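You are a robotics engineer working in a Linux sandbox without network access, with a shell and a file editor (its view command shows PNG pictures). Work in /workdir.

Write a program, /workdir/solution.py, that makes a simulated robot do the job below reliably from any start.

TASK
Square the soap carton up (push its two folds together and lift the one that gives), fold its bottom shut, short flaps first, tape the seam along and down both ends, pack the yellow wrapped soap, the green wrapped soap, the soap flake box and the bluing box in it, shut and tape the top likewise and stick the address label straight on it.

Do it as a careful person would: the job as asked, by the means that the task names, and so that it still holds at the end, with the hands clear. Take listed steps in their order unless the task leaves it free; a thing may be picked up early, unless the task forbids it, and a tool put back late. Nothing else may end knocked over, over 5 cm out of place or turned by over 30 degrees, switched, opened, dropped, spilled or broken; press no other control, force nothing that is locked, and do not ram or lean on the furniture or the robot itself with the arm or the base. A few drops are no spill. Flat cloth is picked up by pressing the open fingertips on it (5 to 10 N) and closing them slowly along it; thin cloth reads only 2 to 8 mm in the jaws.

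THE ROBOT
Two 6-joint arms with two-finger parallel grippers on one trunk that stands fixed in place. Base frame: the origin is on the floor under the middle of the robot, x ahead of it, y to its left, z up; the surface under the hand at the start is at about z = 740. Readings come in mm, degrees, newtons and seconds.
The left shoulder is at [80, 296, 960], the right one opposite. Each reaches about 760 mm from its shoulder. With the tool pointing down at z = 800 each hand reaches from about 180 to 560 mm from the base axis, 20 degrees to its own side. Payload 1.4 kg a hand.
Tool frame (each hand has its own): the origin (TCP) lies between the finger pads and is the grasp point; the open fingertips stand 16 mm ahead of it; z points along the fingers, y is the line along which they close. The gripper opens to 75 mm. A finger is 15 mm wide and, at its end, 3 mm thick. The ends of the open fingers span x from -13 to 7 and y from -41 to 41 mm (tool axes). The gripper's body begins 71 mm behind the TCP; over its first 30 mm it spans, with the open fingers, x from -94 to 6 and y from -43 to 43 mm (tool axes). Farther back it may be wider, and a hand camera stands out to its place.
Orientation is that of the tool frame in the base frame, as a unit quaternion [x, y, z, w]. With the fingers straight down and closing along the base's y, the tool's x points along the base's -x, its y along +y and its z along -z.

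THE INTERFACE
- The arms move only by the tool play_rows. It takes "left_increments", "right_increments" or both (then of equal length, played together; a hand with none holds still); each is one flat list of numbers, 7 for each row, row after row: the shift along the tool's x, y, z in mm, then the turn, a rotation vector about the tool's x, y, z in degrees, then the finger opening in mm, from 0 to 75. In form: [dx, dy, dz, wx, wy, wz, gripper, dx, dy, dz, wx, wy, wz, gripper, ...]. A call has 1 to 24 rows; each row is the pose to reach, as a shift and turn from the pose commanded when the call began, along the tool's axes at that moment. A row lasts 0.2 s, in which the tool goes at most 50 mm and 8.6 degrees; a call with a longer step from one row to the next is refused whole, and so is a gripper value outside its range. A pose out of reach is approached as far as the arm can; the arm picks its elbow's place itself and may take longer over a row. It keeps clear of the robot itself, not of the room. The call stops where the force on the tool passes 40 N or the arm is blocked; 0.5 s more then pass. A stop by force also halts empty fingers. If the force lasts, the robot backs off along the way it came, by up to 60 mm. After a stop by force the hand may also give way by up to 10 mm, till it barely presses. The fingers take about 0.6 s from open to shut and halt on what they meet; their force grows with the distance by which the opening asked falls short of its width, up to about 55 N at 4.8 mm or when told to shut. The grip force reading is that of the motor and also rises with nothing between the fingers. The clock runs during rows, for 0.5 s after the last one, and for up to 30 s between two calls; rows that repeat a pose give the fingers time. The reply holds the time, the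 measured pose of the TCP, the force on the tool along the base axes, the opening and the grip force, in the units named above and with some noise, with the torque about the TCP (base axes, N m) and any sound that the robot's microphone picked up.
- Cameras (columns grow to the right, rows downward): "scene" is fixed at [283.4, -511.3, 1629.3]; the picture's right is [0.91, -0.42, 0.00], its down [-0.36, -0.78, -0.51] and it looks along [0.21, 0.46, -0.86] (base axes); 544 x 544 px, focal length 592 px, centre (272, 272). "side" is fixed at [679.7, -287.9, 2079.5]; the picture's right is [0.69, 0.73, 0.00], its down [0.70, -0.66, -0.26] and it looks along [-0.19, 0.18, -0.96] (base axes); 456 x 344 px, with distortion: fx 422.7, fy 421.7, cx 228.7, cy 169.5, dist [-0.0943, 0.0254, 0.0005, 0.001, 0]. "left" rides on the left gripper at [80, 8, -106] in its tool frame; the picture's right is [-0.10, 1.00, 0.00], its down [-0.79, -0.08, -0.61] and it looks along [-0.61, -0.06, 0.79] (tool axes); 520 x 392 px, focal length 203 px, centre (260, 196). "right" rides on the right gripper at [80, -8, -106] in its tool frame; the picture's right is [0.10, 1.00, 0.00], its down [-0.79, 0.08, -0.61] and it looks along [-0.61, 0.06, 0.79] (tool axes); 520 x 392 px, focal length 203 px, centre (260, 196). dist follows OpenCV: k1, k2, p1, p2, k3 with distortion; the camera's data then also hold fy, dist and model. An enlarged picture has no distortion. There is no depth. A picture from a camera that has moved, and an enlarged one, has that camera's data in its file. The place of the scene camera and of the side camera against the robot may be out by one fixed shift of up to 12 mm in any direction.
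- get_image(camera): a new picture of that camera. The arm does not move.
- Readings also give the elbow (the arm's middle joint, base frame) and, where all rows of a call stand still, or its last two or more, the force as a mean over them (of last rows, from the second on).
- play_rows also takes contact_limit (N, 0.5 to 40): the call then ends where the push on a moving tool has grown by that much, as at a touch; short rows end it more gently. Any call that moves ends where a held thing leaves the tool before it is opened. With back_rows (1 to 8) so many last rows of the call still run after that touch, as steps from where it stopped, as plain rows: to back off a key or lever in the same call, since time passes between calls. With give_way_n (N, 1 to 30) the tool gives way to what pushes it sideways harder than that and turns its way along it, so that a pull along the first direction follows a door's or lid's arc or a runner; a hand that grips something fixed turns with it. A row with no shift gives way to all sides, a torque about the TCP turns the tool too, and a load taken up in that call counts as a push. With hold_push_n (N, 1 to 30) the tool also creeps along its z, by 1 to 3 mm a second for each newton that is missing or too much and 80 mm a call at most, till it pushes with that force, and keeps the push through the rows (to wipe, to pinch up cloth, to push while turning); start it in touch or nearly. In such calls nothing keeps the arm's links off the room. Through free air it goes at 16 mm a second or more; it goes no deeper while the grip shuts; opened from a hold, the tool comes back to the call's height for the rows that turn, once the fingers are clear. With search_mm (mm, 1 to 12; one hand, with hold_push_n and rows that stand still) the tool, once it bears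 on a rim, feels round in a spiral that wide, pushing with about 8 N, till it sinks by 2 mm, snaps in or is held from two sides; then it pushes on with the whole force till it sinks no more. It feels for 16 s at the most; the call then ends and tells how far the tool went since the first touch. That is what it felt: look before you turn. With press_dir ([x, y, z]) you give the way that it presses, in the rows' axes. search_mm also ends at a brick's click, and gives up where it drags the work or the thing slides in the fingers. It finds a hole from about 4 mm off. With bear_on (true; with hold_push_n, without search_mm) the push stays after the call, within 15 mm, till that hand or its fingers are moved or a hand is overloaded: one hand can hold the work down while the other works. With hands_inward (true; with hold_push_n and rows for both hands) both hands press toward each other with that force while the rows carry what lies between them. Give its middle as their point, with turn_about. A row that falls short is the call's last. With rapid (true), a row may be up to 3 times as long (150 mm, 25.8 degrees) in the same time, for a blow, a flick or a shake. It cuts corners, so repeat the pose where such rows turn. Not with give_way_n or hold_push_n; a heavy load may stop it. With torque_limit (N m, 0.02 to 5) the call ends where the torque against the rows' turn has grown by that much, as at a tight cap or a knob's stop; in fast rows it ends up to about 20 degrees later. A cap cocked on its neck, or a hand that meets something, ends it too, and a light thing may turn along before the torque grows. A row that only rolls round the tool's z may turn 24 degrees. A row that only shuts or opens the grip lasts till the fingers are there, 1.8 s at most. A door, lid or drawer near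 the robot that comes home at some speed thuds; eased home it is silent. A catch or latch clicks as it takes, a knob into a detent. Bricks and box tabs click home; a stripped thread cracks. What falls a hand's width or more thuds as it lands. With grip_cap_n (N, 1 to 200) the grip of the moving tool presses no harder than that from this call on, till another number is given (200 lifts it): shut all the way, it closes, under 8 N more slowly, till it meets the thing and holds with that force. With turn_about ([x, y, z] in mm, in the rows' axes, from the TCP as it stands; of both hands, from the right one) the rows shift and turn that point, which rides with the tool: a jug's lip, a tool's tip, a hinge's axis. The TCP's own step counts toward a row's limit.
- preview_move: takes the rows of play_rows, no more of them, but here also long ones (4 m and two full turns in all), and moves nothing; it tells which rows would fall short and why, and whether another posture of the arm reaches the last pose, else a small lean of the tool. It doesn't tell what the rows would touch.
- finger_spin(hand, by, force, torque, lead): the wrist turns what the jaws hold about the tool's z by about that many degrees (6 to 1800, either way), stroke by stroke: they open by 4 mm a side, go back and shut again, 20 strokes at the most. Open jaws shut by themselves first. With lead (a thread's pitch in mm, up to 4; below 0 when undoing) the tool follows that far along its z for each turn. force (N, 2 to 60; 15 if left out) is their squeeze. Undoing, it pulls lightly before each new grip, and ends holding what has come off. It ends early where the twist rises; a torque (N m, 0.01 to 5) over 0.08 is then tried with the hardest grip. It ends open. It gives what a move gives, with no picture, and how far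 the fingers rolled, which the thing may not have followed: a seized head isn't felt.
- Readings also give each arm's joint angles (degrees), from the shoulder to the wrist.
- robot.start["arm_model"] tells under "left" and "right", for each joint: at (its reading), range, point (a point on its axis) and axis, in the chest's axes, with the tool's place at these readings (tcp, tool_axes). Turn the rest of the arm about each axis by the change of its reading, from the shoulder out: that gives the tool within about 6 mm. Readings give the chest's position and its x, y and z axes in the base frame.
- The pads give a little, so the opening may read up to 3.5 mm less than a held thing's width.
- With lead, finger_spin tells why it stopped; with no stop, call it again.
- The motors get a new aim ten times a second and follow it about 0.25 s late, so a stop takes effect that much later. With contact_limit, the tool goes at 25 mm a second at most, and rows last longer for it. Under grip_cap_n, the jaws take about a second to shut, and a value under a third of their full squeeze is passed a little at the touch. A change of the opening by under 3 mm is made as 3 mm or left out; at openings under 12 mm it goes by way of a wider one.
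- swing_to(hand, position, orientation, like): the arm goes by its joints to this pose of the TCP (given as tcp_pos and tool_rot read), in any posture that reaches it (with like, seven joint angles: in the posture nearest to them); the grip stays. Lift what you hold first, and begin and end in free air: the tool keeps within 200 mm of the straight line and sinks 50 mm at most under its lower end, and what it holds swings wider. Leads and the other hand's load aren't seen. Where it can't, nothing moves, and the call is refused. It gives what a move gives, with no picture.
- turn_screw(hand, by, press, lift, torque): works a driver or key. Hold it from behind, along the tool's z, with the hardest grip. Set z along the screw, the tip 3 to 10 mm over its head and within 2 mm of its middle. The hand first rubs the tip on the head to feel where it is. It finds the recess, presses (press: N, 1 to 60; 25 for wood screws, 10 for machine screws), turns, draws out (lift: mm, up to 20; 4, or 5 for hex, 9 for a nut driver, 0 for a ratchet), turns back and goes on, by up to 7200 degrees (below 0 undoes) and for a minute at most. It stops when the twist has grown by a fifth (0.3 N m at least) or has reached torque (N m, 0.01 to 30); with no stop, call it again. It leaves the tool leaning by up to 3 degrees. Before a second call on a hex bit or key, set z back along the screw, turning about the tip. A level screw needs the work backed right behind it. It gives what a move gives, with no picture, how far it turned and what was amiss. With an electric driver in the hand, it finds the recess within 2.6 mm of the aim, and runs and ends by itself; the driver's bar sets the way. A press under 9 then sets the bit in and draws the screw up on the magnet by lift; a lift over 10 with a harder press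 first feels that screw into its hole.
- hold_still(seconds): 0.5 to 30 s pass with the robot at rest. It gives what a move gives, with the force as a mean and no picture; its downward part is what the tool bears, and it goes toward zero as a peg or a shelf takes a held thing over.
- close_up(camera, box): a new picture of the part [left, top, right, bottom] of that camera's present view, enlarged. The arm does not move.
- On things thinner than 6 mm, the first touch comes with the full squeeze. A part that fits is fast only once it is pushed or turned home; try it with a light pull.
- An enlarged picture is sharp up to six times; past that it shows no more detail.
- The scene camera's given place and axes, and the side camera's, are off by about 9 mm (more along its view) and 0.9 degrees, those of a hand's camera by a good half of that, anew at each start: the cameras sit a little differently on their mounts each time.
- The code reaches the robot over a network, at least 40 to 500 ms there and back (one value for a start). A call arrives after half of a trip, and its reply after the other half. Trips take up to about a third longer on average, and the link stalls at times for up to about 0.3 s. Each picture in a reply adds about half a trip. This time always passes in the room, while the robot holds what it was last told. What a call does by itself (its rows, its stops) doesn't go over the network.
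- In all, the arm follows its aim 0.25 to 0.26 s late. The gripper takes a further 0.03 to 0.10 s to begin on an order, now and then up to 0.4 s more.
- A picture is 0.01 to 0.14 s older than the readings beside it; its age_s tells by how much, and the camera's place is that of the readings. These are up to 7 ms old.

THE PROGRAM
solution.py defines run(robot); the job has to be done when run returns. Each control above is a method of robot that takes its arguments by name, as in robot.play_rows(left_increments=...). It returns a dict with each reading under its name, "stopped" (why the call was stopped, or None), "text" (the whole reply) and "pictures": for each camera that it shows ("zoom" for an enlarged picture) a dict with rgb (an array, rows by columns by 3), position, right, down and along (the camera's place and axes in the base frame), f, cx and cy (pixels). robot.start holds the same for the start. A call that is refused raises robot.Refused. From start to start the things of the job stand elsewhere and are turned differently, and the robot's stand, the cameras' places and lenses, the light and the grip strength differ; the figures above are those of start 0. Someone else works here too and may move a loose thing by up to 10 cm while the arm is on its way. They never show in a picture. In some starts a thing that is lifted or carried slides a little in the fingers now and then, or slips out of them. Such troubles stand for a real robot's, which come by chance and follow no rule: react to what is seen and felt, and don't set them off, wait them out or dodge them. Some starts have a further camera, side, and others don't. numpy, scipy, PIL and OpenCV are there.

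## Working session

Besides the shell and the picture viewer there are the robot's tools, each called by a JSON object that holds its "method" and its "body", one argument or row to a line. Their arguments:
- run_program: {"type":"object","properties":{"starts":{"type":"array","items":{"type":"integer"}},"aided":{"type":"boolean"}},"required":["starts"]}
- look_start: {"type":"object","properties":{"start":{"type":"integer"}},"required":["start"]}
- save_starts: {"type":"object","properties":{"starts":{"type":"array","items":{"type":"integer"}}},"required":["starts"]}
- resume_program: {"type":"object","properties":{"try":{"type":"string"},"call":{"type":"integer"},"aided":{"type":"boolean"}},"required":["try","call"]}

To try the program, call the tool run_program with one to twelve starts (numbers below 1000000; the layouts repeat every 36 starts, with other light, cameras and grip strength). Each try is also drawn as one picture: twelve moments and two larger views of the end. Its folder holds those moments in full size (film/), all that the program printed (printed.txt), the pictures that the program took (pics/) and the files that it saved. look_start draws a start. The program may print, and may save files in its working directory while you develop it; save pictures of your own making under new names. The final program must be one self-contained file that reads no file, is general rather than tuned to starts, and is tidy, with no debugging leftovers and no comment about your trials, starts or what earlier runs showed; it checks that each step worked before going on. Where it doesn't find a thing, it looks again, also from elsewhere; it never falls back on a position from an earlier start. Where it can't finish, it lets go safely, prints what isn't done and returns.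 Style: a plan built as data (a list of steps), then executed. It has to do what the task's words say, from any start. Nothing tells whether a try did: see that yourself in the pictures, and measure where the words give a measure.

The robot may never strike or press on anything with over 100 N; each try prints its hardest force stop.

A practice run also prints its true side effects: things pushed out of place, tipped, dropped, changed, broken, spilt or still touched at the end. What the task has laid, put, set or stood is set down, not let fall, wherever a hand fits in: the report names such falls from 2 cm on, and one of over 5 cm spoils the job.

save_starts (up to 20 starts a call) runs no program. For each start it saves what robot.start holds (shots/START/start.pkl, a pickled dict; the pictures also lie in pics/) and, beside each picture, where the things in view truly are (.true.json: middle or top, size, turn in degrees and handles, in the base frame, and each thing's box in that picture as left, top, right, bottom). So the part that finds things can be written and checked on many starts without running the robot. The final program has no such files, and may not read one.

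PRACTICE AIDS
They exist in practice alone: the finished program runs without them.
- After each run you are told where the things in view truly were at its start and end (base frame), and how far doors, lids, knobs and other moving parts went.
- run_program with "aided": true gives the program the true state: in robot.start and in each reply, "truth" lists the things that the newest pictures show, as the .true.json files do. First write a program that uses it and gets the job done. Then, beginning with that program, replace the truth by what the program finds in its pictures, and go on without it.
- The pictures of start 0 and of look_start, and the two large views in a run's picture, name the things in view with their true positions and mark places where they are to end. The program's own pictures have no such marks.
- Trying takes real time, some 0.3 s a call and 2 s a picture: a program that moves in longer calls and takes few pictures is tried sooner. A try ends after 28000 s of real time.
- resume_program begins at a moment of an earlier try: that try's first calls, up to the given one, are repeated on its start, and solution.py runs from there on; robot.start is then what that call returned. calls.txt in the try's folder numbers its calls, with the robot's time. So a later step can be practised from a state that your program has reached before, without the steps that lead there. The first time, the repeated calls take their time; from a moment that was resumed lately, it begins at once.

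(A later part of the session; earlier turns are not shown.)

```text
truly, parts that move: soap carton left bottom flap turns from 90 (shut) to 0 (open) degrees: 0 at the start, 0 to 172 on the way, 97.8 at the end; soap carton front bottom flap turns from 90 (shut) to 0 (open) degrees: 0 at the start, 0 to 90.6 on the way, 90 at the end; soap carton left wall turns from 90 (shut) to 0 (open) degrees: 2 at the start, 2 to 134.5 on the way, 87.7 at the end; soap carton back bottom flap turns from 90 (shut) to 0 (open) degrees: 0 at the start, -0.8 to 90.4 on the way, 90 at the end; soap carton left top flap turns from 90 (shut) to 0 (open) degrees: 0 at the start, 0 to 172 on the way, 104.6 at the end; soap carton right bottom flap turns from 90 (shut) to 0 (open) degrees: -0 at the start, -0 to 172 on the way, 89.7 at the end; soap carton back wall turns from 90 (shut) to 0 (open) degrees: 178 at the start, 45.5 to 178 on the way, 92.3 at the end; soap carton front top flap turns from 90 (shut) to 0 (open) degrees: 0 at the start, 0 to 90 on the way, 89.9 at the end
pack the bluing box: stopped: stopped in row 4 (right hand): the held thing left the tool; the commanded pose is now the measured one
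The carton is packed, taped and labelled.

start 1058: the program ran to its end; ended at 1662 s after 929 calls; force stops 1, the hardest at 40 N; side effects: none; picture: runs/088_start1058/film.png
truly, at the start (base frame, mm): soap carton middle [516.0, -165.0, 742.0], turned -93.0 degrees; wrapped soap middle [467.0, 205.0, 759.0], turned -17.0 degrees; soap carton inside top [471.0, -163.0, 828.0], turned -93.0 degrees; wrapped soap middle [640.0, 212.0, 759.0], turned -157.0 degrees; soap flake box middle [739.0, -33.0, 759.0], turned 100.0 degrees; bluing box middle [615.0, 119.0, 756.0], turned -99.0 degrees; address label middle [695.0, 95.0, 815.0], turned -90.0 degrees; soap carton left bottom flap middle [427.0, -126.0, 749.0], turned to 0.0 degrees (shut 90.0, open 0.0); soap carton front bottom flap middle [422.0, -161.0, 742.0], turned to 0.0 degrees (shut 90.0, open 0.0); soap carton back bottom flap middle [414.0, -330.0, 752.0], turned to 0.0 degrees (shut 90.0, open 0.0); soap carton left wall middle [517.0, -130.0, 749.0], turned to 2.0 degrees (shut 90.0, open 0.0); soap carton right bottom flap middle [416.0, -366.0, 745.0], turned to -0.0 degrees (shut 90.0, open 0.0); soap carton back wall middle [508.0, -335.0, 752.0], turned to 178.0 degrees (shut 90.0, open 0.0); soap carton right wall middle [506.0, -370.0, 745.0], turned to 2.0 degrees (shut 90.0, open 0.0); soap carton left top flap middle [607.0, -134.0, 749.0], turned to 0.0 degrees (shut 90.0, open 0.0); soap carton front top flap middle [609.0, -169.0, 742.0], turned to 0.0 degrees (shut 90.0, open 0.0)
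truly, at the end (base frame, mm): soap carton middle [528.0, -123.0, 792.0], turned -57.0 degrees; wrapped soap middle [497.0, -167.0, 765.0], turned 125.0 degrees; soap carton inside top [456.0, -171.0, 748.0], turned -57.0 degrees; wrapped soap middle [438.0, -206.0, 765.0], turned -56.0 degrees; soap flake box middle [496.0, -163.0, 810.0], turned -57.0 degrees; bluing box middle [440.0, -205.0, 800.0], turned -55.0 degrees; address label middle [426.0, -194.0, 845.0], turned -146.0 degrees; soap carton back wall middle [387.0, -224.0, 792.0], turned to 92.3 degrees (shut 90.0, open 0.0); soap carton back top flap middle [423.0, -200.0, 843.0], turned to 90.1 degrees (shut 90.0, open 0.0); soap carton right top flap middle [500.0, -240.0, 839.0], turned to 89.8 degrees (shut 90.0, open 0.0); soap carton back bottom flap middle [423.0, -200.0, 742.0], turned to 90.0 degrees (shut 90.0, open 0.0); soap carton left top flap middle [415.0, -106.0, 828.0], turned to 104.5 degrees (shut 90.0, open 0.0); soap carton right wall middle [525.0, -275.0, 792.0], turned to 87.7 degrees (shut 90.0, open 0.0); soap carton front top flap middle [492.0, -147.0, 843.0], turned to 90.1 degrees (shut 90.0, open 0.0); soap carton left wall middle [390.0, -72.0, 792.0], turned to 87.7 degrees (shut 90.0, open 0.0); soap carton left bottom flap middle [415.0, -107.0, 751.0], turned to 97.1 degrees (shut 90.0, open 0.0)
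truly, parts that move: soap carton left bottom flap turns from 90 (shut) to 0 (open) degrees: 0 at the start, 0 to 172 on the way, 97.1 at the end; soap carton front bottom flap turns from 90 (shut) to 0 (open) degrees: 0 at the start, -1.5 to 90.5 on the way, 90 at the end; soap carton back bottom flap turns from 90 (shut) to 0 (open) degrees: 0 at the start, -1.4 to 90.5 on the way, 90 at the end; soap carton left wall turns from 90 (shut) to 0 (open) degrees: 2 at the start, 2 to 135 on the way, 87.7 at the end; soap carton right bottom flap turns from 90 (shut) to 0 (open) degrees: -0 at the start, -0 to 172 on the way, 89.7 at the end; soap carton back wall turns from 90 (shut) to 0 (open) degrees: 178 at the start, 45 to 178 on the way, 92.3 at the end; soap carton right wall turns from 90 (shut) to 0 (open) degrees: 2 at the start, 2 to 135 on the way, 87.7 at the end; soap carton left top flap turns from 90 (shut) to 0 (open) degrees: 0 at the start, 0 to 172 on the way, 104.5 at the end
tape the bottom: stopped: stopped in row 2 (right hand): the force on the tool passed its limit at 40 N (the readings are from after the stop); the commanded pose is now the measured one
The carton is packed, taped and labelled.

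start 1059: the program ran to its end; ended at 1179 s after 580 calls; force stops 0; side effects: none; picture: runs/088_start1059/film.png
truly, at the start (base frame, mm): wrapped soap middle [284.0, -6.0, 759.0], turned -105.0 degrees; soap carton inside top [497.0, -156.0, 828.0], turned -90.0 degrees; wrapped soap middle [473.0, 213.0, 759.0], turned -155.0 degrees; soap flake box middle [475.0, 90.0, 759.0], turned 0.0 degrees; bluing box middle [355.0, 265.0, 756.0], turned -11.0 degrees; address label middle [595.0, 145.0, 815.0], turned -90.0 degrees; soap carton left bottom flap middle [452.0, -121.0, 749.0], turned to 0.0 degrees (shut 90.0, open 0.0); label feeder middle [621.0, 145.0, 777.0], turned -90.0 degrees; soap carton front bottom flap middle [448.0, -156.0, 742.0], turned to 0.0 degrees (shut 90.0, open 0.0); soap carton left wall middle [542.0, -120.0, 749.0], turned to 2.0 degrees (shut 90.0, open 0.0); soap carton back bottom flap middle [449.0, -326.0, 752.0], turned to 0.0 degrees (shut 90.0, open 0.0); soap carton right bottom flap middle [453.0, -361.0, 745.0], turned to -0.0 degrees (shut 90.0, open 0.0)
truly, at the end (base frame, mm): soap carton middle [503.0, -144.0, 792.0], turned -57.0 degrees; wrapped soap middle [469.0, -186.0, 765.0], turned -59.0 degrees; soap carton inside top [430.0, -190.0, 748.0], turned -57.0 degrees; wrapped soap middle [409.0, -222.0, 765.0], turned -58.0 degrees; soap flake box middle [471.0, -185.0, 803.0], turned 121.0 degrees; bluing box middle [407.0, -219.0, 800.0], turned 122.0 degrees; address label middle [395.0, -212.0, 845.0], turned -147.0 degrees; soap carton back wall middle [358.0, -239.0, 792.0], turned to 90.7 degrees (shut 90.0, open 0.0); soap carton back top flap middle [394.0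, -216.0, 843.0], turned to 90.0 degrees (shut 90.0, open 0.0); soap carton right top flap middle [473.0, -258.0, 839.0], turned to 89.8 degrees (shut 90.0, open 0.0); soap carton back bottom flap middle [394.0, -216.0, 742.0], turned to 90.0 degrees (shut 90.0, open 0.0); soap carton right wall middle [496.0, -294.0, 792.0], turned to 89.3 degrees (shut 90.0, open 0.0); soap carton left top flap middle [388.0, -124.0, 828.0], turned to 104.9 degrees (shut 90.0, open 0.0); soap carton front top flap middle [467.0, -167.0, 843.0], turned to 89.9 degrees (shut 90.0, open 0.0); soap carton left wall middle [365.0, -89.0, 792.0], turned to 89.3 degrees (shut 90.0, open 0.0); soap carton left bottom flap middle [388.0, -125.0, 752.0], turned to 97.8 degrees (shut 90.0, open 0.0)
truly, parts that move: soap carton left bottom flap turns from 90 (shut) to 0 (open) degrees: 0 at the start, 0 to 172 on the way, 97.8 at the end; soap carton front bottom flap turns from 90 (shut) to 0 (open) degrees: 0 at the start, -0.6 to 90.9 on the way, 90 at the end; soap carton left wall turns from 90 (shut) to 0 (open) degrees: 2 at the start, 2 to 134.9 on the way, 89.3 at the end; soap carton back bottom flap turns from 90 (shut) to 0 (open) degrees: 0 at the start, -0.4 to 90.7 on the way, 90 at the end; soap carton right bottom flap turns from 90 (shut) to 0 (open) degrees: -0 at the start, -0 to 172 on the way, 89.7 at the end; soap carton back wall turns from 90 (shut) to 0 (open) degrees: 178 at the start, 45.1 to 178 on the way, 90.7 at the end; soap carton right wall turns from 90 (shut) to 0 (open) degrees: 2 at the start, 2 to 134.9 on the way, 89.3 at the end; soap carton back top flap turns from 90 (shut) to 0 (open) degrees: 0 at the start, 0 to 90.3 on the way, 90 at the end
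The carton is packed, taped and labelled.

start 1060: the program ran to its end; ended at 1078 s after 593 calls; force stops 0; side effects: none; picture: runs/088_start1060/film.png
truly, at the start (base frame, mm): soap carton middle [436.0, -172.0, 742.0], turned -69.0 degrees; wrapped soap middle [355.0, 176.0, 759.0], turned 92.0 degrees; soap carton inside top [394.0, -188.0, 828.0], turned -69.0 degrees; wrapped soap middle [534.0, 237.0, 759.0], turned -178.0 degrees; soap flake box middle [357.0, 40.0, 759.0], turned 80.0 degrees; bluing box middle [466.0, 113.0, 756.0], turned -9.0 degrees; address label middle [596.0, 57.0, 815.0], turned -91.0 degrees; soap carton left bottom flap middle [339.0, -172.0, 749.0], turned to 0.0 degrees (shut 90.0, open 0.0); soap carton front bottom flap middle [348.0, -206.0, 742.0], turned to 0.0 degrees (shut 90.0, open 0.0); soap carton left wall middle [423.0, -140.0, 749.0], turned to 2.0 degrees (shut 90.0, open 0.0); soap carton left top flap middle [507.0, -107.0, 749.0], turned to 0.0 degrees (shut 90.0, open 0.0); soap carton front top flap middle [523.0, -139.0, 742.0], turned to 0.0 degrees (shut 90.0, open 0.0); soap carton back bottom flap middle [409.0, -365.0, 752.0], turned to 0.0 degrees (shut 90.0, open 0.0); soap carton back wall middle [497.0, -331.0, 752.0], turned to 178.0 degrees (shut 90.0, open 0.0); soap carton back top flap middle [584.0, -297.0, 752.0], turned to 0.0 degrees (shut 90.0, open 0.0)
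truly, at the end (base frame, mm): soap carton middle [503.0, -130.0, 792.0], turned -58.0 degrees; wrapped soap middle [467.0, -174.0, 765.0], turned -56.0 degrees; wrapped soap middle [408.0, -213.0, 765.0], turned -58.0 degrees; soap flake box middle [465.0, -176.0, 803.0], turned -57.0 degrees; bluing box middle [404.0, -212.0, 800.0], turned 123.0 degrees; address label middle [398.0, -202.0, 846.0], turned -148.0 degrees; soap carton back wall middle [359.0, -228.0, 792.0], turned to 92.2 degrees (shut 90.0, open 0.0); soap carton back top flap middle [396.0, -205.0, 843.0], turned to 90.1 degrees (shut 90.0, open 0.0); soap carton right top flap middle [472.0, -246.0, 839.0], turned to 89.8 degrees (shut 90.0, open 0.0); soap carton back bottom flap middle [396.0, -205.0, 742.0], turned to 90.0 degrees (shut 90.0, open 0.0); soap carton right wall middle [496.0, -282.0, 792.0], turned to 87.8 degrees (shut 90.0, open 0.0); soap carton left top flap middle [390.0, -110.0, 828.0], turned to 104.7 degrees (shut 90.0, open 0.0); soap carton front top flap middle [466.0, -153.0, 843.0], turned to 90.1 degrees (shut 90.0, open 0.0); soap carton left wall middle [366.0, -76.0, 792.0], turned to 87.8 degrees (shut 90.0, open 0.0); soap carton left bottom flap middle [390.0, -111.0, 751.0], turned to 97.4 degrees (shut 90.0, open 0.0); soap carton front bottom flap middle [466.0, -153.0, 742.0], turned to 90.0 degrees (shut 90.0, open 0.0)
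truly, parts that move: soap carton left bottom flap turns from 90 (shut) to 0 (open) degrees: 0 at the start, 0 to 172 on the way, 97.4 at the end; soap carton front bottom flap turns from 90 (shut) to 0 (open) degrees: 0 at the start, -0.8 to 90.6 on the way, 90 at the end; soap carton left wall turns from 90 (shut) to 0 (open) degrees: 2 at the start, 2 to 134.4 on the way, 87.8 at the end; soap carton left top flap turns from 90 (shut) to 0 (open) degrees: 0 at the start, 0 to 172 on the way, 104.7 at the end; soap carton front top flap turns from 90 (shut) to 0 (open) degrees: 0 at the start, 0 to 90.2 on the way, 90.1 at the end; soap carton back bottom flap turns from 90 (shut) to 0 (open) degrees: 0 at the start, 0 to 90.5 on the way, 90 at the end; soap carton back wall turns from 90 (shut) to 0 (open) degrees: 178 at the start, 45.6 to 178 on the way, 92.2 at the end; soap carton back top flap turns from 90 (shut) to 0 (open) degrees: 0 at the start, -2.3 to 90.3 on the way, 90.1 at the end
The carton is packed, taped and labelled.

start 1061: the program ran to its end; ended at 1157 s after 629 calls; force stops 0; side effects: none; picture: runs/088_start1061/film.png
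truly, at the start (base frame, mm): soap carton middle [439.0, -228.0, 742.0], turned -90.0 degrees; wrapped soap middle [317.0, -32.0, 759.0], turned 7.0 degrees; soap carton inside top [394.0, -228.0, 828.0], turned -90.0 degrees; wrapped soap middle [517.0, 172.0, 759.0], turned 22.0 degrees; soap flake box middle [452.0, -10.0, 759.0], turned 174.0 degrees; bluing box middle [322.0, 131.0, 756.0], turned 13.0 degrees; address label middle [616.0, -19.0, 815.0], turned -107.0 degrees; soap carton left bottom flap middle [349.0, -192.0, 749.0], turned to 0.0 degrees (shut 90.0, open 0.0); soap carton front bottom flap middle [345.0, -227.0, 742.0], turned to 0.0 degrees (shut 90.0, open 0.0); soap carton left wall middle [439.0, -192.0, 749.0], turned to 2.0 degrees (shut 90.0, open 0.0); soap carton left top flap middle [529.0, -193.0, 749.0], turned to 0.0 degrees (shut 90.0, open 0.0); soap carton front top flap middle [533.0, -228.0, 742.0], turned to 0.0 degrees (shut 90.0, open 0.0); soap carton back bottom flap middle [345.0, -397.0, 752.0], turned to 0.0 degrees (shut 90.0, open 0.0); soap carton back wall middle [439.0, -397.0, 752.0], turned to 178.0 degrees (shut 90.0, open 0.0); soap carton right bottom flap middle [349.0, -433.0, 745.0], turned to -0.0 degrees (shut 90.0, open 0.0); soap carton right wall middle [439.0, -433.0, 745.0], turned to 2.0 degrees (shut 90.0, open 0.0)
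truly, at the end (base frame, mm): wrapped soap middle [470.0, -174.0, 765.0], turned -54.0 degrees; wrapped soap middle [412.0, -214.0, 765.0], turned -54.0 degrees; soap flake box middle [468.0, -171.0, 803.0], turned 127.0 degrees; bluing box middle [411.0, -212.0, 800.0], turned 128.0 degrees; address label middle [399.0, -199.0, 845.0], turned -142.0 degrees; soap carton back wall middle [359.0, -232.0, 792.0], turned to 91.5 degrees (shut 90.0, open 0.0); soap carton back top flap middle [394.0, -206.0, 843.0], turned to 90.2 degrees (shut 90.0, open 0.0); soap carton right top flap middle [474.0, -243.0, 839.0], turned to 89.9 degrees (shut 90.0, open 0.0); soap carton back bottom flap middle [394.0, -206.0, 742.0], turned to 90.0 degrees (shut 90.0, open 0.0); soap carton left top flap middle [381.0, -113.0, 828.0], turned to 104.6 degrees (shut 90.0, open 0.0); soap carton right wall middle [500.0, -277.0, 792.0], turned to 88.5 degrees (shut 90.0, open 0.0); soap carton front top flap middle [462.0, -151.0, 843.0], turned to 90.2 degrees (shut 90.0, open 0.0); soap carton left wall middle [356.0, -80.0, 792.0], turned to 88.5 degrees (shut 90.0, open 0.0); soap carton left bottom flap middle [382.0, -114.0, 751.0], turned to 97.4 degrees (shut 90.0, open 0.0); soap carton front bottom flap middle [462.0, -151.0, 742.0], turned to 90.0 degrees (shut 90.0, open 0.0); red tape gun middle [458.0, -624.0, 769.0], turned 2.0 degrees
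truly, parts that move: soap carton left bottom flap turns from 90 (shut) to 0 (open) degrees: 0 at the start, 0 to 172 on the way, 97.4 at the end; soap carton front bottom flap turns from 90 (shut) to 0 (open) degrees: 0 at the start, -1.5 to 90.7 on the way, 90 at the end; soap carton left wall turns from 90 (shut) to 0 (open) degrees: 2 at the start, 2 to 135 on the way, 88.5 at the end; soap carton left top flap turns from 90 (shut) to 0 (open) degrees: 0 at the start, 0 to 172 on the way, 104.6 at the end; soap carton front top flap turns from 90 (shut) to 0 (open) degrees: 0 at the start, -2.4 to 90.3 on the way, 90.2 at the end; soap carton back bottom flap turns from 90 (shut) to 0 (open) degrees: 0 at the start, -2.6 to 90.7 on the way, 90 at the end; soap carton back wall turns from 90 (shut) to 0 (open) degrees: 178 at the start, 45 to 178 on the way, 91.5 at the end; soap carton right bottom flap turns from 90 (shut) to 0 (open) degrees: -0 at the start, -0 to 172 on the way, 89.7 at the end
The carton is packed, taped and labelled.

start 1062: the program ran to its end; ended at 1087 s after 609 calls; force stops 0; side effects: none; picture: runs/088_start1062/film.png
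truly, at the start (base frame, mm): soap carton middle [499.0, -187.0, 742.0], turned -88.0 degrees; wrapped soap middle [400.0, 96.0, 759.0], turned -40.0 degrees; soap carton inside top [454.0, -188.0, 828.0], turned -88.0 degrees; wrapped soap middle [477.0, 1.0, 759.0], turned -178.0 degrees; soap flake box middle [527.0, 155.0, 759.0], turned -148.0 degrees; bluing box middle [400.0, 210.0, 756.0], turned 156.0 degrees; address label middle [653.0, 83.0, 815.0], turned -96.0 degrees; soap carton left bottom flap middle [407.0, -155.0, 749.0], turned to 0.0 degrees (shut 90.0, open 0.0); soap carton front bottom flap middle [405.0, -190.0, 742.0], turned to 0.0 degrees (shut 90.0, open 0.0); soap carton left wall middle [497.0, -151.0, 749.0], turned to 2.0 degrees (shut 90.0, open 0.0); soap carton back bottom flap middle [412.0, -360.0, 752.0], turned to 0.0 degrees (shut 90.0, open 0.0); soap carton right bottom flap middle [417.0, -395.0, 745.0], turned to -0.0 degrees (shut 90.0, open 0.0); soap carton back wall middle [506.0, -356.0, 752.0], turned to 178.0 degrees (shut 90.0, open 0.0); soap carton left top flap middle [587.0, -148.0, 749.0], turned to 0.0 degrees (shut 90.0, open 0.0); soap carton front top flap middle [592.0, -183.0, 742.0], turned to 0.0 degrees (shut 90.0, open 0.0); soap carton right wall middle [507.0, -392.0, 745.0], turned to 2.0 degrees (shut 90.0, open 0.0)
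truly, at the end (base frame, mm): wrapped soap middle [479.0, -173.0, 765.0], turned -50.0 degrees; soap carton inside top [438.0, -177.0, 748.0], turned -52.0 degrees; wrapped soap middle [421.0, -212.0, 765.0], turned -51.0 degrees; soap flake box middle [478.0, -166.0, 803.0], turned -50.0 degrees; bluing box middle [422.0, -212.0, 800.0], turned -50.0 degrees; address label middle [404.0, -210.0, 845.0], turned -143.0 degrees; soap carton back wall middle [373.0, -235.0, 792.0], turned to 92.1 degrees (shut 90.0, open 0.0); soap carton back top flap middle [407.0, -208.0, 843.0], turned to 90.1 degrees (shut 90.0, open 0.0); soap carton right top flap middle [487.0, -242.0, 839.0], turned to 89.9 degrees (shut 90.0, open 0.0); soap carton back bottom flap middle [407.0, -208.0, 742.0], turned to 90.0 degrees (shut 90.0, open 0.0); soap carton left top flap middle [391.0, -115.0, 828.0], turned to 104.7 degrees (shut 90.0, open 0.0); soap carton right wall middle [514.0, -275.0, 792.0], turned to 87.9 degrees (shut 90.0, open 0.0); soap carton front top flap middle [472.0, -150.0, 843.0], turned to 90.1 degrees (shut 90.0, open 0.0); soap carton left wall middle [364.0, -83.0, 792.0], turned to 87.9 degrees (shut 90.0, open 0.0); soap carton left bottom flap middle [392.0, -116.0, 751.0], turned to 97.5 degrees (shut 90.0, open 0.0); soap carton front bottom flap middle [472.0, -150.0, 742.0], turned to 90.0 degrees (shut 90.0, open 0.0)
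truly, parts that move: soap carton left bottom flap turns from 90 (shut) to 0 (open) degrees: 0 at the start, 0 to 172 on the way, 97.5 at the end; soap carton front bottom flap turns from 90 (shut) to 0 (open) degrees: 0 at the start, -0.5 to 90.6 on the way, 90 at the end; soap carton left wall turns from 90 (shut) to 0 (open) degrees: 2 at the start, 2 to 134.6 on the way, 87.9 at the end; soap carton back bottom flap turns from 90 (shut) to 0 (open) degrees: 0 at the start, -0.3 to 90.2 on the way, 90 at the end; soap carton right bottom flap turns from 90 (shut) to 0 (open) degrees: -0 at the start, -0 to 172 on the way, 89.7 at the end; soap carton back wall turns from 90 (shut) to 0 (open) degrees: 178 at the start, 45.4 to 178 on the way, 92.1 at the end; soap carton left top flap turns from 90 (shut) to 0 (open) degrees: 0 at the start, 0 to 172 on the way, 104.7 at the end; soap carton front top flap turns from 90 (shut) to 0 (open) degrees: 0 at the start, -3.9 to 90.1 on the way, 90.1 at the end
pack the bluing box: stopped: stopped in row 1 (left hand): the held thing left the tool; the commanded pose is now the measured one
The carton is packed, taped and labelled.

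start 1063: the program ran to its end; ended at 1391 s after 704 calls; force stops 0; side effects: none; picture: runs/088_start1063/film.png
truly, at the start (base frame, mm): soap carton middle [538.0, -284.0, 742.0], turned -79.0 degrees; wrapped soap middle [372.0, -88.0, 759.0], turned -118.0 degrees; soap carton inside top [494.0, -292.0, 828.0], turned -79.0 degrees; wrapped soap middle [599.0, 85.0, 759.0], turned 28.0 degrees; soap flake box middle [505.0, -91.0, 759.0], turned 171.0 degrees; bluing box middle [400.0, 58.0, 756.0], turned 41.0 degrees; address label middle [681.0, -48.0, 815.0], turned -110.0 degrees; soap carton left bottom flap middle [443.0, -266.0, 749.0], turned to 0.0 degrees (shut 90.0, open 0.0); soap carton front bottom flap middle [445.0, -301.0, 742.0], turned to 0.0 degrees (shut 90.0, open 0.0); soap carton left wall middle [531.0, -250.0, 749.0], turned to 2.0 degrees (shut 90.0, open 0.0); soap carton back bottom flap middle [476.0, -468.0, 752.0], turned to 0.0 degrees (shut 90.0, open 0.0); soap carton left top flap middle [620.0, -233.0, 749.0], turned to 0.0 degrees (shut 90.0, open 0.0); soap carton back wall middle [569.0, -451.0, 752.0], turned to 178.0 degrees (shut 90.0, open 0.0); soap carton front top flap middle [630.0, -267.0, 742.0], turned to 0.0 degrees (shut 90.0, open 0.0)
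truly, at the end (base frame, mm): soap carton middle [507.0, -147.0, 792.0], turned -59.0 degrees; wrapped soap middle [470.0, -186.0, 765.0], turned 120.0 degrees; wrapped soap middle [408.0, -225.0, 765.0], turned -61.0 degrees; soap flake box middle [471.0, -184.0, 803.0], turned -61.0 degrees; bluing box middle [408.0, -222.0, 800.0], turned 121.0 degrees; address label middle [391.0, -215.0, 845.0], turned -151.0 degrees; soap carton back wall middle [358.0, -236.0, 792.0], turned to 90.0 degrees (shut 90.0, open 0.0); soap carton back top flap middle [395.0, -214.0, 843.0], turned to 90.1 degrees (shut 90.0, open 0.0); soap carton right top flap middle [473.0, -259.0, 839.0], turned to 89.8 degrees (shut 90.0, open 0.0); soap carton back bottom flap middle [395.0, -214.0, 742.0], turned to 90.0 degrees (shut 90.0, open 0.0); soap carton right wall middle [495.0, -296.0, 792.0], turned to 90.0 degrees (shut 90.0, open 0.0); soap carton left top flap middle [391.0, -123.0, 828.0], turned to 104.8 degrees (shut 90.0, open 0.0); soap carton front top flap middle [470.0, -169.0, 843.0], turned to 89.9 degrees (shut 90.0, open 0.0); soap carton left wall middle [370.0, -87.0, 792.0], turned to 90.0 degrees (shut 90.0, open 0.0); soap carton left bottom flap middle [392.0, -124.0, 751.0], turned to 97.5 degrees (shut 90.0, open 0.0); soap carton front bottom flap middle [470.0, -169.0, 742.0], turned to 90.0 degrees (shut 90.0, open 0.0)
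truly, parts that move: soap carton left bottom flap turns from 90 (shut) to 0 (open) degrees: 0 at the start, -0.2 to 172 on the way, 97.5 at the end; soap carton front bottom flap turns from 90 (shut) to 0 (open) degrees: 0 at the start, -0.6 to 91 on the way, 90 at the end; soap carton left wall turns from 90 (shut) to 0 (open) degrees: 2 at the start, 2 to 135 on the way, 90 at the end; soap carton back bottom flap turns from 90 (shut) to 0 (open) degrees: 0 at the start, -0.4 to 90.6 on the way, 90 at the end; soap carton left top flap turns from 90 (shut) to 0 (open) degrees: 0 at the start, 0 to 172 on the way, 104.8 at the end; soap carton back wall turns from 90 (shut) to 0 (open) degrees: 178 at the start, 45 to 178 on the way, 90 at the end; soap carton front top flap turns from 90 (shut) to 0 (open) degrees: 0 at the start, 0 to 89.9 on the way, 89.9 at the end; soap carton back top flap turns from 90 (shut) to 0 (open) degrees: 0 at the start, -1.1 to 90.3 on the way, 90.1 at the end
turn it upright: the carton is not to be seen as it should stand
tape the top: the carton does not stay in place
stick the label on: the carton does not stay in place
The carton is packed, taped and labelled.

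start 1064: the program ran to its end; ended at 1224 s after 629 calls; force stops 0; side effects: none; picture: runs/088_start1064/film.png
truly, at the start (base frame, mm): soap carton middle [516.0, -168.0, 742.0], turned -94.0 degrees; wrapped soap middle [420.0, 37.0, 759.0], turned -86.0 degrees; soap carton inside top [471.0, -165.0, 828.0], turned -94.0 degrees; wrapped soap middle [359.0, 154.0, 759.0], turned 96.0 degrees; soap flake box middle [525.0, 40.0, 759.0], turned 0.0 degrees; bluing box middle [446.0, 178.0, 756.0], turned -59.0 degrees; address label middle [645.0, 95.0, 815.0], turned -90.0 degrees; soap carton front bottom flap middle [422.0, -161.0, 742.0], turned to 0.0 degrees (shut 90.0, open 0.0); soap carton left bottom flap middle [429.0, -127.0, 749.0], turned to 0.0 degrees (shut 90.0, open 0.0); soap carton back bottom flap middle [411.0, -331.0, 752.0], turned to 0.0 degrees (shut 90.0, open 0.0); soap carton left wall middle [518.0, -133.0, 749.0], turned to 2.0 degrees (shut 90.0, open 0.0); soap carton right bottom flap middle [413.0, -366.0, 745.0], turned to -0.0 degrees (shut 90.0, open 0.0); soap carton back wall middle [505.0, -337.0, 752.0], turned to 178.0 degrees (shut 90.0, open 0.0); soap carton right wall middle [502.0, -372.0, 745.0], turned to 2.0 degrees (shut 90.0, open 0.0); soap carton left top flap middle [608.0, -139.0, 749.0], turned to 0.0 degrees (shut 90.0, open 0.0); soap carton front top flap middle [610.0, -174.0, 742.0], turned to 0.0 degrees (shut 90.0, open 0.0)
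truly, at the end (base frame, mm): soap carton middle [513.0, -143.0, 792.0], turned -53.0 degrees; wrapped soap middle [488.0, -185.0, 765.0], turned -54.0 degrees; soap carton inside top [444.0, -195.0, 748.0], turned -53.0 degrees; wrapped soap middle [421.0, -231.0, 765.0], turned -54.0 degrees; soap flake box middle [482.0, -187.0, 803.0], turned 127.0 degrees; bluing box middle [424.0, -230.0, 800.0], turned 128.0 degrees; address label middle [410.0, -218.0, 845.0], turned -142.0 degrees; soap carton back wall middle [374.0, -248.0, 792.0], turned to 89.9 degrees (shut 90.0, open 0.0); soap carton back top flap middle [408.0, -222.0, 843.0], turned to 90.1 degrees (shut 90.0, open 0.0); soap carton right top flap middle [491.0, -258.0, 839.0], turned to 89.8 degrees (shut 90.0, open 0.0); soap carton left top flap middle [395.0, -132.0, 828.0], turned to 104.8 degrees (shut 90.0, open 0.0); soap carton back bottom flap middle [408.0, -222.0, 742.0], turned to 90.0 degrees (shut 90.0, open 0.0); soap carton front top flap middle [478.0, -169.0, 843.0], turned to 89.9 degrees (shut 90.0, open 0.0); soap carton right wall middle [517.0, -292.0, 792.0], turned to 90.1 degrees (shut 90.0, open 0.0); soap carton left wall middle [369.0, -98.0, 792.0], turned to 90.1 degrees (shut 90.0, open 0.0); soap carton left bottom flap middle [395.0, -132.0, 751.0], turned to 97.7 degrees (shut 90.0, open 0.0)
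truly, parts that move: soap carton front bottom flap turns from 90 (shut) to 0 (open) degrees: 0 at the start, -2.1 to 91 on the way, 90 at the end; soap carton left bottom flap turns from 90 (shut) to 0 (open) degrees: 0 at the start, 0 to 172 on the way, 97.7 at the end; soap carton back bottom flap turns from 90 (shut) to 0 (open) degrees: 0 at the start, -1.4 to 90.9 on the way, 90 at the end; soap carton left wall turns from 90 (shut) to 0 (open) degrees: 2 at the start, 2 to 135 on the way, 90.1 at the end; soap carton right bottom flap turns from 90 (shut) to 0 (open) degrees: -0 at the start, -0 to 172 on the way, 89.7 at the end; soap carton back wall turns from 90 (shut) to 0 (open) degrees: 178 at the start, 45 to 178 on the way, 89.9 at the end; soap carton right wall turns from 90 (shut) to 0 (open) degrees: 2 at the start, 2 to 135 on the way, 90.1 at the end; soap carton left top flap turns from 90 (shut) to 0 (open) degrees: 0 at the start, 0 to 172 on the way, 104.8 at the end
pack the soap flake box: stopped: stopped in row 4 (left hand): the held thing left the tool; the commanded pose is now the measured one
The carton is packed, taped and labelled.

start 1065: the program ran to its end; ended at 1137 s after 610 calls; force stops 0; side effects: none; picture: runs/088_start1065/film.png
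truly, at the start (base frame, mm): wrapped soap middle [436.0, 177.0, 759.0], turned 4.0 degrees; soap carton inside top [497.0, -112.0, 828.0], turned -95.0 degrees; wrapped soap middle [481.0, 76.0, 759.0], turned -93.0 degrees; soap flake box middle [362.0, 27.0, 759.0], turned 85.0 degrees; bluing box middle [293.0, 190.0, 756.0], turned -65.0 degrees; address label middle [577.0, 165.0, 815.0], turned -98.0 degrees; soap carton front bottom flap middle [448.0, -108.0, 742.0], turned to 0.0 degrees (shut 90.0, open 0.0); soap carton left bottom flap middle [455.0, -73.0, 749.0], turned to 0.0 degrees (shut 90.0, open 0.0); soap carton back bottom flap middle [433.0, -277.0, 752.0], turned to 0.0 degrees (shut 90.0, open 0.0); soap carton left wall middle [544.0, -81.0, 749.0], turned to 2.0 degrees (shut 90.0, open 0.0); soap carton back wall middle [526.0, -286.0, 752.0], turned to 178.0 degrees (shut 90.0, open 0.0); soap carton left top flap middle [634.0, -89.0, 749.0], turned to 0.0 degrees (shut 90.0, open 0.0); soap carton front top flap middle [635.0, -125.0, 742.0], turned to 0.0 degrees (shut 90.0, open 0.0); label feeder middle [603.0, 162.0, 777.0], turned -98.0 degrees; soap carton back top flap middle [620.0, -294.0, 752.0], turned to 0.0 degrees (shut 90.0, open 0.0)
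truly, at the end (base frame, mm): soap carton middle [516.0, -128.0, 792.0], turned -56.0 degrees; wrapped soap middle [482.0, -172.0, 765.0], turned 125.0 degrees; wrapped soap middle [427.0, -210.0, 765.0], turned 125.0 degrees; soap flake box middle [482.0, -169.0, 803.0], turned -56.0 degrees; bluing box middle [425.0, -211.0, 800.0], turned 126.0 degrees; address label middle [411.0, -201.0, 846.0], turned -145.0 degrees; soap carton back wall middle [375.0, -230.0, 792.0], turned to 91.9 degrees (shut 90.0, open 0.0); soap carton back top flap middle [411.0, -206.0, 843.0], turned to 90.1 degrees (shut 90.0, open 0.0); soap carton right top flap middle [488.0, -245.0, 839.0], turned to 89.8 degrees (shut 90.0, open 0.0); soap carton back bottom flap middle [411.0, -206.0, 742.0], turned to 90.0 degrees (shut 90.0, open 0.0); soap carton right wall middle [514.0, -280.0, 792.0], turned to 88.1 degrees (shut 90.0, open 0.0); soap carton left top flap middle [401.0, -112.0, 828.0], turned to 104.5 degrees (shut 90.0, open 0.0); soap carton front top flap middle [480.0, -153.0, 843.0], turned to 89.8 degrees (shut 90.0, open 0.0); soap carton left wall middle [377.0, -79.0, 792.0], turned to 88.1 degrees (shut 90.0, open 0.0); soap carton left bottom flap middle [402.0, -113.0, 751.0], turned to 97.5 degrees (shut 90.0, open 0.0); soap carton front bottom flap middle [480.0, -153.0, 742.0], turned to 90.0 degrees (shut 90.0, open 0.0)
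truly, parts that move: soap carton front bottom flap turns from 90 (shut) to 0 (open) degrees: 0 at the start, -0.7 to 90.6 on the way, 90 at the end; soap carton left bottom flap turns from 90 (shut) to 0 (open) degrees: 0 at the start, 0 to 172 on the way, 97.5 at the end; soap carton back bottom flap turns from 90 (shut) to 0 (open) degrees: 0 at the start, 0 to 90.1 on the way, 90 at the end; soap carton left wall turns from 90 (shut) to 0 (open) degrees: 2 at the start, 2 to 135 on the way, 88.1 at the end; soap carton back wall turns from 90 (shut) to 0 (open) degrees: 178 at the start, 45 to 178 on the way, 91.9 at the end; soap carton left top flap turns from 90 (shut) to 0 (open) degrees: 0 at the start, 0 to 172 on the way, 104.5 at the end; soap carton front top flap turns from 90 (shut) to 0 (open) degrees: 0 at the start, -1.4 to 89.8 on the way, 89.8 at the end; soap carton back top flap turns from 90 (shut) to 0 (open) degrees: 0 at the start, -1.1 to 90.3 on the way, 90.1 at the end
The carton is packed, taped and labelled.

start 1066: the program ran to its end; ended at 1367 s after 673 calls; force stops 0; side effects: none; picture: runs/088_start1066/film.png
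truly, at the start (base frame, mm): soap carton middle [500.0, -115.0, 742.0], turned -90.0 degrees; wrapped soap middle [375.0, 59.0, 759.0], turned -33.0 degrees; soap carton inside top [455.0, -115.0, 828.0], turned -90.0 degrees; wrapped soap middle [369.0, 181.0, 759.0], turned -29.0 degrees; soap flake box middle [572.0, 91.0, 759.0], turned -81.0 degrees; bluing box middle [479.0, 178.0, 756.0], turned 92.0 degrees; address label middle [666.0, 145.0, 815.0], turned -91.0 degrees; soap carton left bottom flap middle [410.0, -80.0, 749.0], turned to 0.0 degrees (shut 90.0, open 0.0); soap carton front bottom flap middle [406.0, -115.0, 742.0], turned to 0.0 degrees (shut 90.0, open 0.0); soap carton left wall middle [500.0, -80.0, 749.0], turned to 2.0 degrees (shut 90.0, open 0.0); soap carton back bottom flap middle [406.0, -285.0, 752.0], turned to 0.0 degrees (shut 90.0, open 0.0); soap carton right bottom flap middle [410.0, -320.0, 745.0], turned to -0.0 degrees (shut 90.0, open 0.0); soap carton back wall middle [500.0, -285.0, 752.0], turned to 178.0 degrees (shut 90.0, open 0.0); soap carton left top flap middle [590.0, -80.0, 749.0], turned to 0.0 degrees (shut 90.0, open 0.0); soap carton front top flap middle [594.0, -115.0, 742.0], turned to 0.0 degrees (shut 90.0, open 0.0); soap carton right wall middle [500.0, -320.0, 745.0], turned to 2.0 degrees (shut 90.0, open 0.0)
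truly, at the end (base frame, mm): soap carton middle [547.0, -186.0, 792.0], turned -49.0 degrees; wrapped soap middle [523.0, -234.0, 765.0], turned 134.0 degrees; soap carton inside top [482.0, -243.0, 748.0], turned -49.0 degrees; wrapped soap middle [462.0, -288.0, 765.0], turned 135.0 degrees; soap flake box middle [520.0, -232.0, 803.0], turned -48.0 degrees; bluing box middle [465.0, -280.0, 800.0], turned -48.0 degrees; address label middle [666.0, 145.0, 815.0], turned -91.0 degrees; soap carton back top flap middle [421.0, -303.0, 886.0], turned to 1.4 degrees (shut 90.0, open 0.0); soap carton back wall middle [420.0, -304.0, 792.0], turned to 92.2 degrees (shut 90.0, open 0.0); soap carton left top flap middle [433.0, -184.0, 828.0], turned to 104.7 degrees (shut 90.0, open 0.0); soap carton back bottom flap middle [453.0, -276.0, 742.0], turned to 90.0 degrees (shut 90.0, open 0.0); soap carton left wall middle [404.0, -153.0, 792.0], turned to 87.8 degrees (shut 90.0, open 0.0); soap carton right top flap middle [535.0, -306.0, 844.0], turned to 83.8 degrees (shut 90.0, open 0.0); soap carton left bottom flap middle [433.0, -184.0, 751.0], turned to 97.5 degrees (shut 90.0, open 0.0); soap carton front top flap middle [527.0, -204.0, 877.0], turned to 39.0 degrees (shut 90.0, open 0.0); soap carton right wall middle [564.0, -337.0, 792.0], turned to 87.8 degrees (shut 90.0, open 0.0)
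truly, parts that move: soap carton left bottom flap turns from 90 (shut) to 0 (open) degrees: 0 at the start, 0 to 172 on the way, 97.5 at the end; soap carton front bottom flap turns from 90 (shut) to 0 (open) degrees: 0 at the start, -0.5 to 90.6 on the way, 90 at the end; soap carton left wall turns from 90 (shut) to 0 (open) degrees: 2 at the start, 2 to 135 on the way, 87.8 at the end; soap carton back bottom flap turns from 90 (shut) to 0 (open) degrees: 0 at the start, -0.3 to 90.5 on the way, 90 at the end; soap carton right bottom flap turns from 90 (shut) to 0 (open) degrees: -0 at the start, -0 to 172 on the way, 89.7 at the end; soap carton back wall turns from 90 (shut) to 0 (open) degrees: 178 at the start, 45 to 178 on the way, 92.2 at the end; soap carton left top flap turns from 90 (shut) to 0 (open) degrees: 0 at the start, 0 to 172 on the way, 104.7 at the end; soap carton front top flap turns from 90 (shut) to 0 (open) degrees: 0 at the start, -5.8 to 71.4 on the way, 39 at the end
pack the bluing box: the fingers missed the bluing box
fold the top's near long flap: the fingers missed the near flap
fold the top's near long flap: the fingers missed the near flap
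fold the top's near long flap: the fingers missed the near flap
fold the top's near long flap: the fingers missed the near flap
fold the top's near long flap: the fingers missed the near flap
fold the top's near long flap: the fingers missed the near flap
Not done: fold the top's near long flap; tape the top; put the tape gun back; stick the label on; check the label
```

```bash
cd /workdir; cat dev/ends.py; python3 dev/ends.py 088; cat dev/cv.py
```

```text
"""ends.py RUN: the last scene close-up and last hand picture of each try"""
import sys, glob, cv2, numpy as np, os
ims = []
for d in sorted(glob.glob('/workdir/runs/%s_start*' % sys.argv[1])):
    if len(sys.argv) > 2 and d.split('start')[1] not in sys.argv[2:]: continue
    fs = sorted(glob.glob(d + '/pics/*.png'), key=lambda f: int(os.path.basename(f).split('_')[0]))[-3:]
    row = []
    for f in fs[:int(os.environ.get('K', 2))]:
        im = cv2.imread(f); H = 330; im = cv2.resize(im, None, fx=H / im.shape[0], fy=H / im.shape[0], interpolation=cv2.INTER_AREA); row.append(im)
    im = np.hstack(row); cv2.putText(im, d.split('start')[1], (4, 18), 0, 0.6, (0, 255, 255), 2); ims.append(im)
C = int(os.environ.get('C', 3)); rows = [np.hstack(ims[k:k + C]) for k in range(0, len(ims), C)]; W = max(r.shape[1] for r in rows)
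cv2.imwrite('/workdir/dev/t.png', np.vstack([np.pad(r, ((0, 0), (0, W - r.shape[1]), (0, 0))) for r in rows]))
"""cv.py RUN START:calls ...  -> tiles pictures of these calls (a-b ranges);  cv.py RUN START -l t0 t1 lists the calls"""
import sys, glob, cv2, numpy as np, os
run = sys.argv[1]
def load(start):
    d = '/workdir/runs/%s_start%s/' % (run, start)
    calls = {int(l.split()[0]): (float(l.split()[1]), l.split()[3]) for l in open(d + 'calls.txt') if l[0].isdigit()}
    fs = [f for f in sorted(glob.glob(d + 'pics/*.png'), key=lambda f: int(os.path.basename(f).split('_')[0])) if not os.path.basename(f).startswith('000')]
    return calls, dict(zip([n for n, c in calls.items() if c[1] in ('get_image', 'close_up')], fs))
if len(sys.argv) > 3 and sys.argv[3] == '-l':
    calls, pics = load(sys.argv[2]); a, b = map(float, sys.argv[4:6])
    print(' '.join('%d:%.0f%s' % (n, t, {'play_rows': '', 'get_image': 'I', 'close_up': 'Z'}.get(name, name)) for n, (t, name) in calls.items() if a <= t <= b)); sys.exit()
H = int(os.environ.get('H', 330)); C = int(os.environ.get('C', 4)); ims = []
for arg in sys.argv[2:]:
    start, rs = arg.split(':'); calls, pics = load(start)
    for r in rs.split(','):
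        a, b = (r.split('-') * 2)[:2]
        for n in range(int(a), int(b) + 1):
            if n in pics:
                im = cv2.imread(pics[n]); im = cv2.resize(im, None, fx=H / im.shape[0], fy=H / im.shape[0], interpolation=cv2.INTER_AREA)
                cv2.putText(im, '%s %d %.0fs' % (start, n, calls[n][0]), (4, 16), 0, 0.55, (0, 255, 255), 2); ims.append(im)
rows = [np.hstack(ims[k:k + C]) for k in range(0, len(ims), C)]; W = max(r.shape[1] for r in rows)
cv2.imwrite('/workdir/dev/t.png', np.vstack([np.pad(r, ((0, 0), (0, W - r.shape[1]), (0, 0))) for r in rows])); print(len(ims))
```

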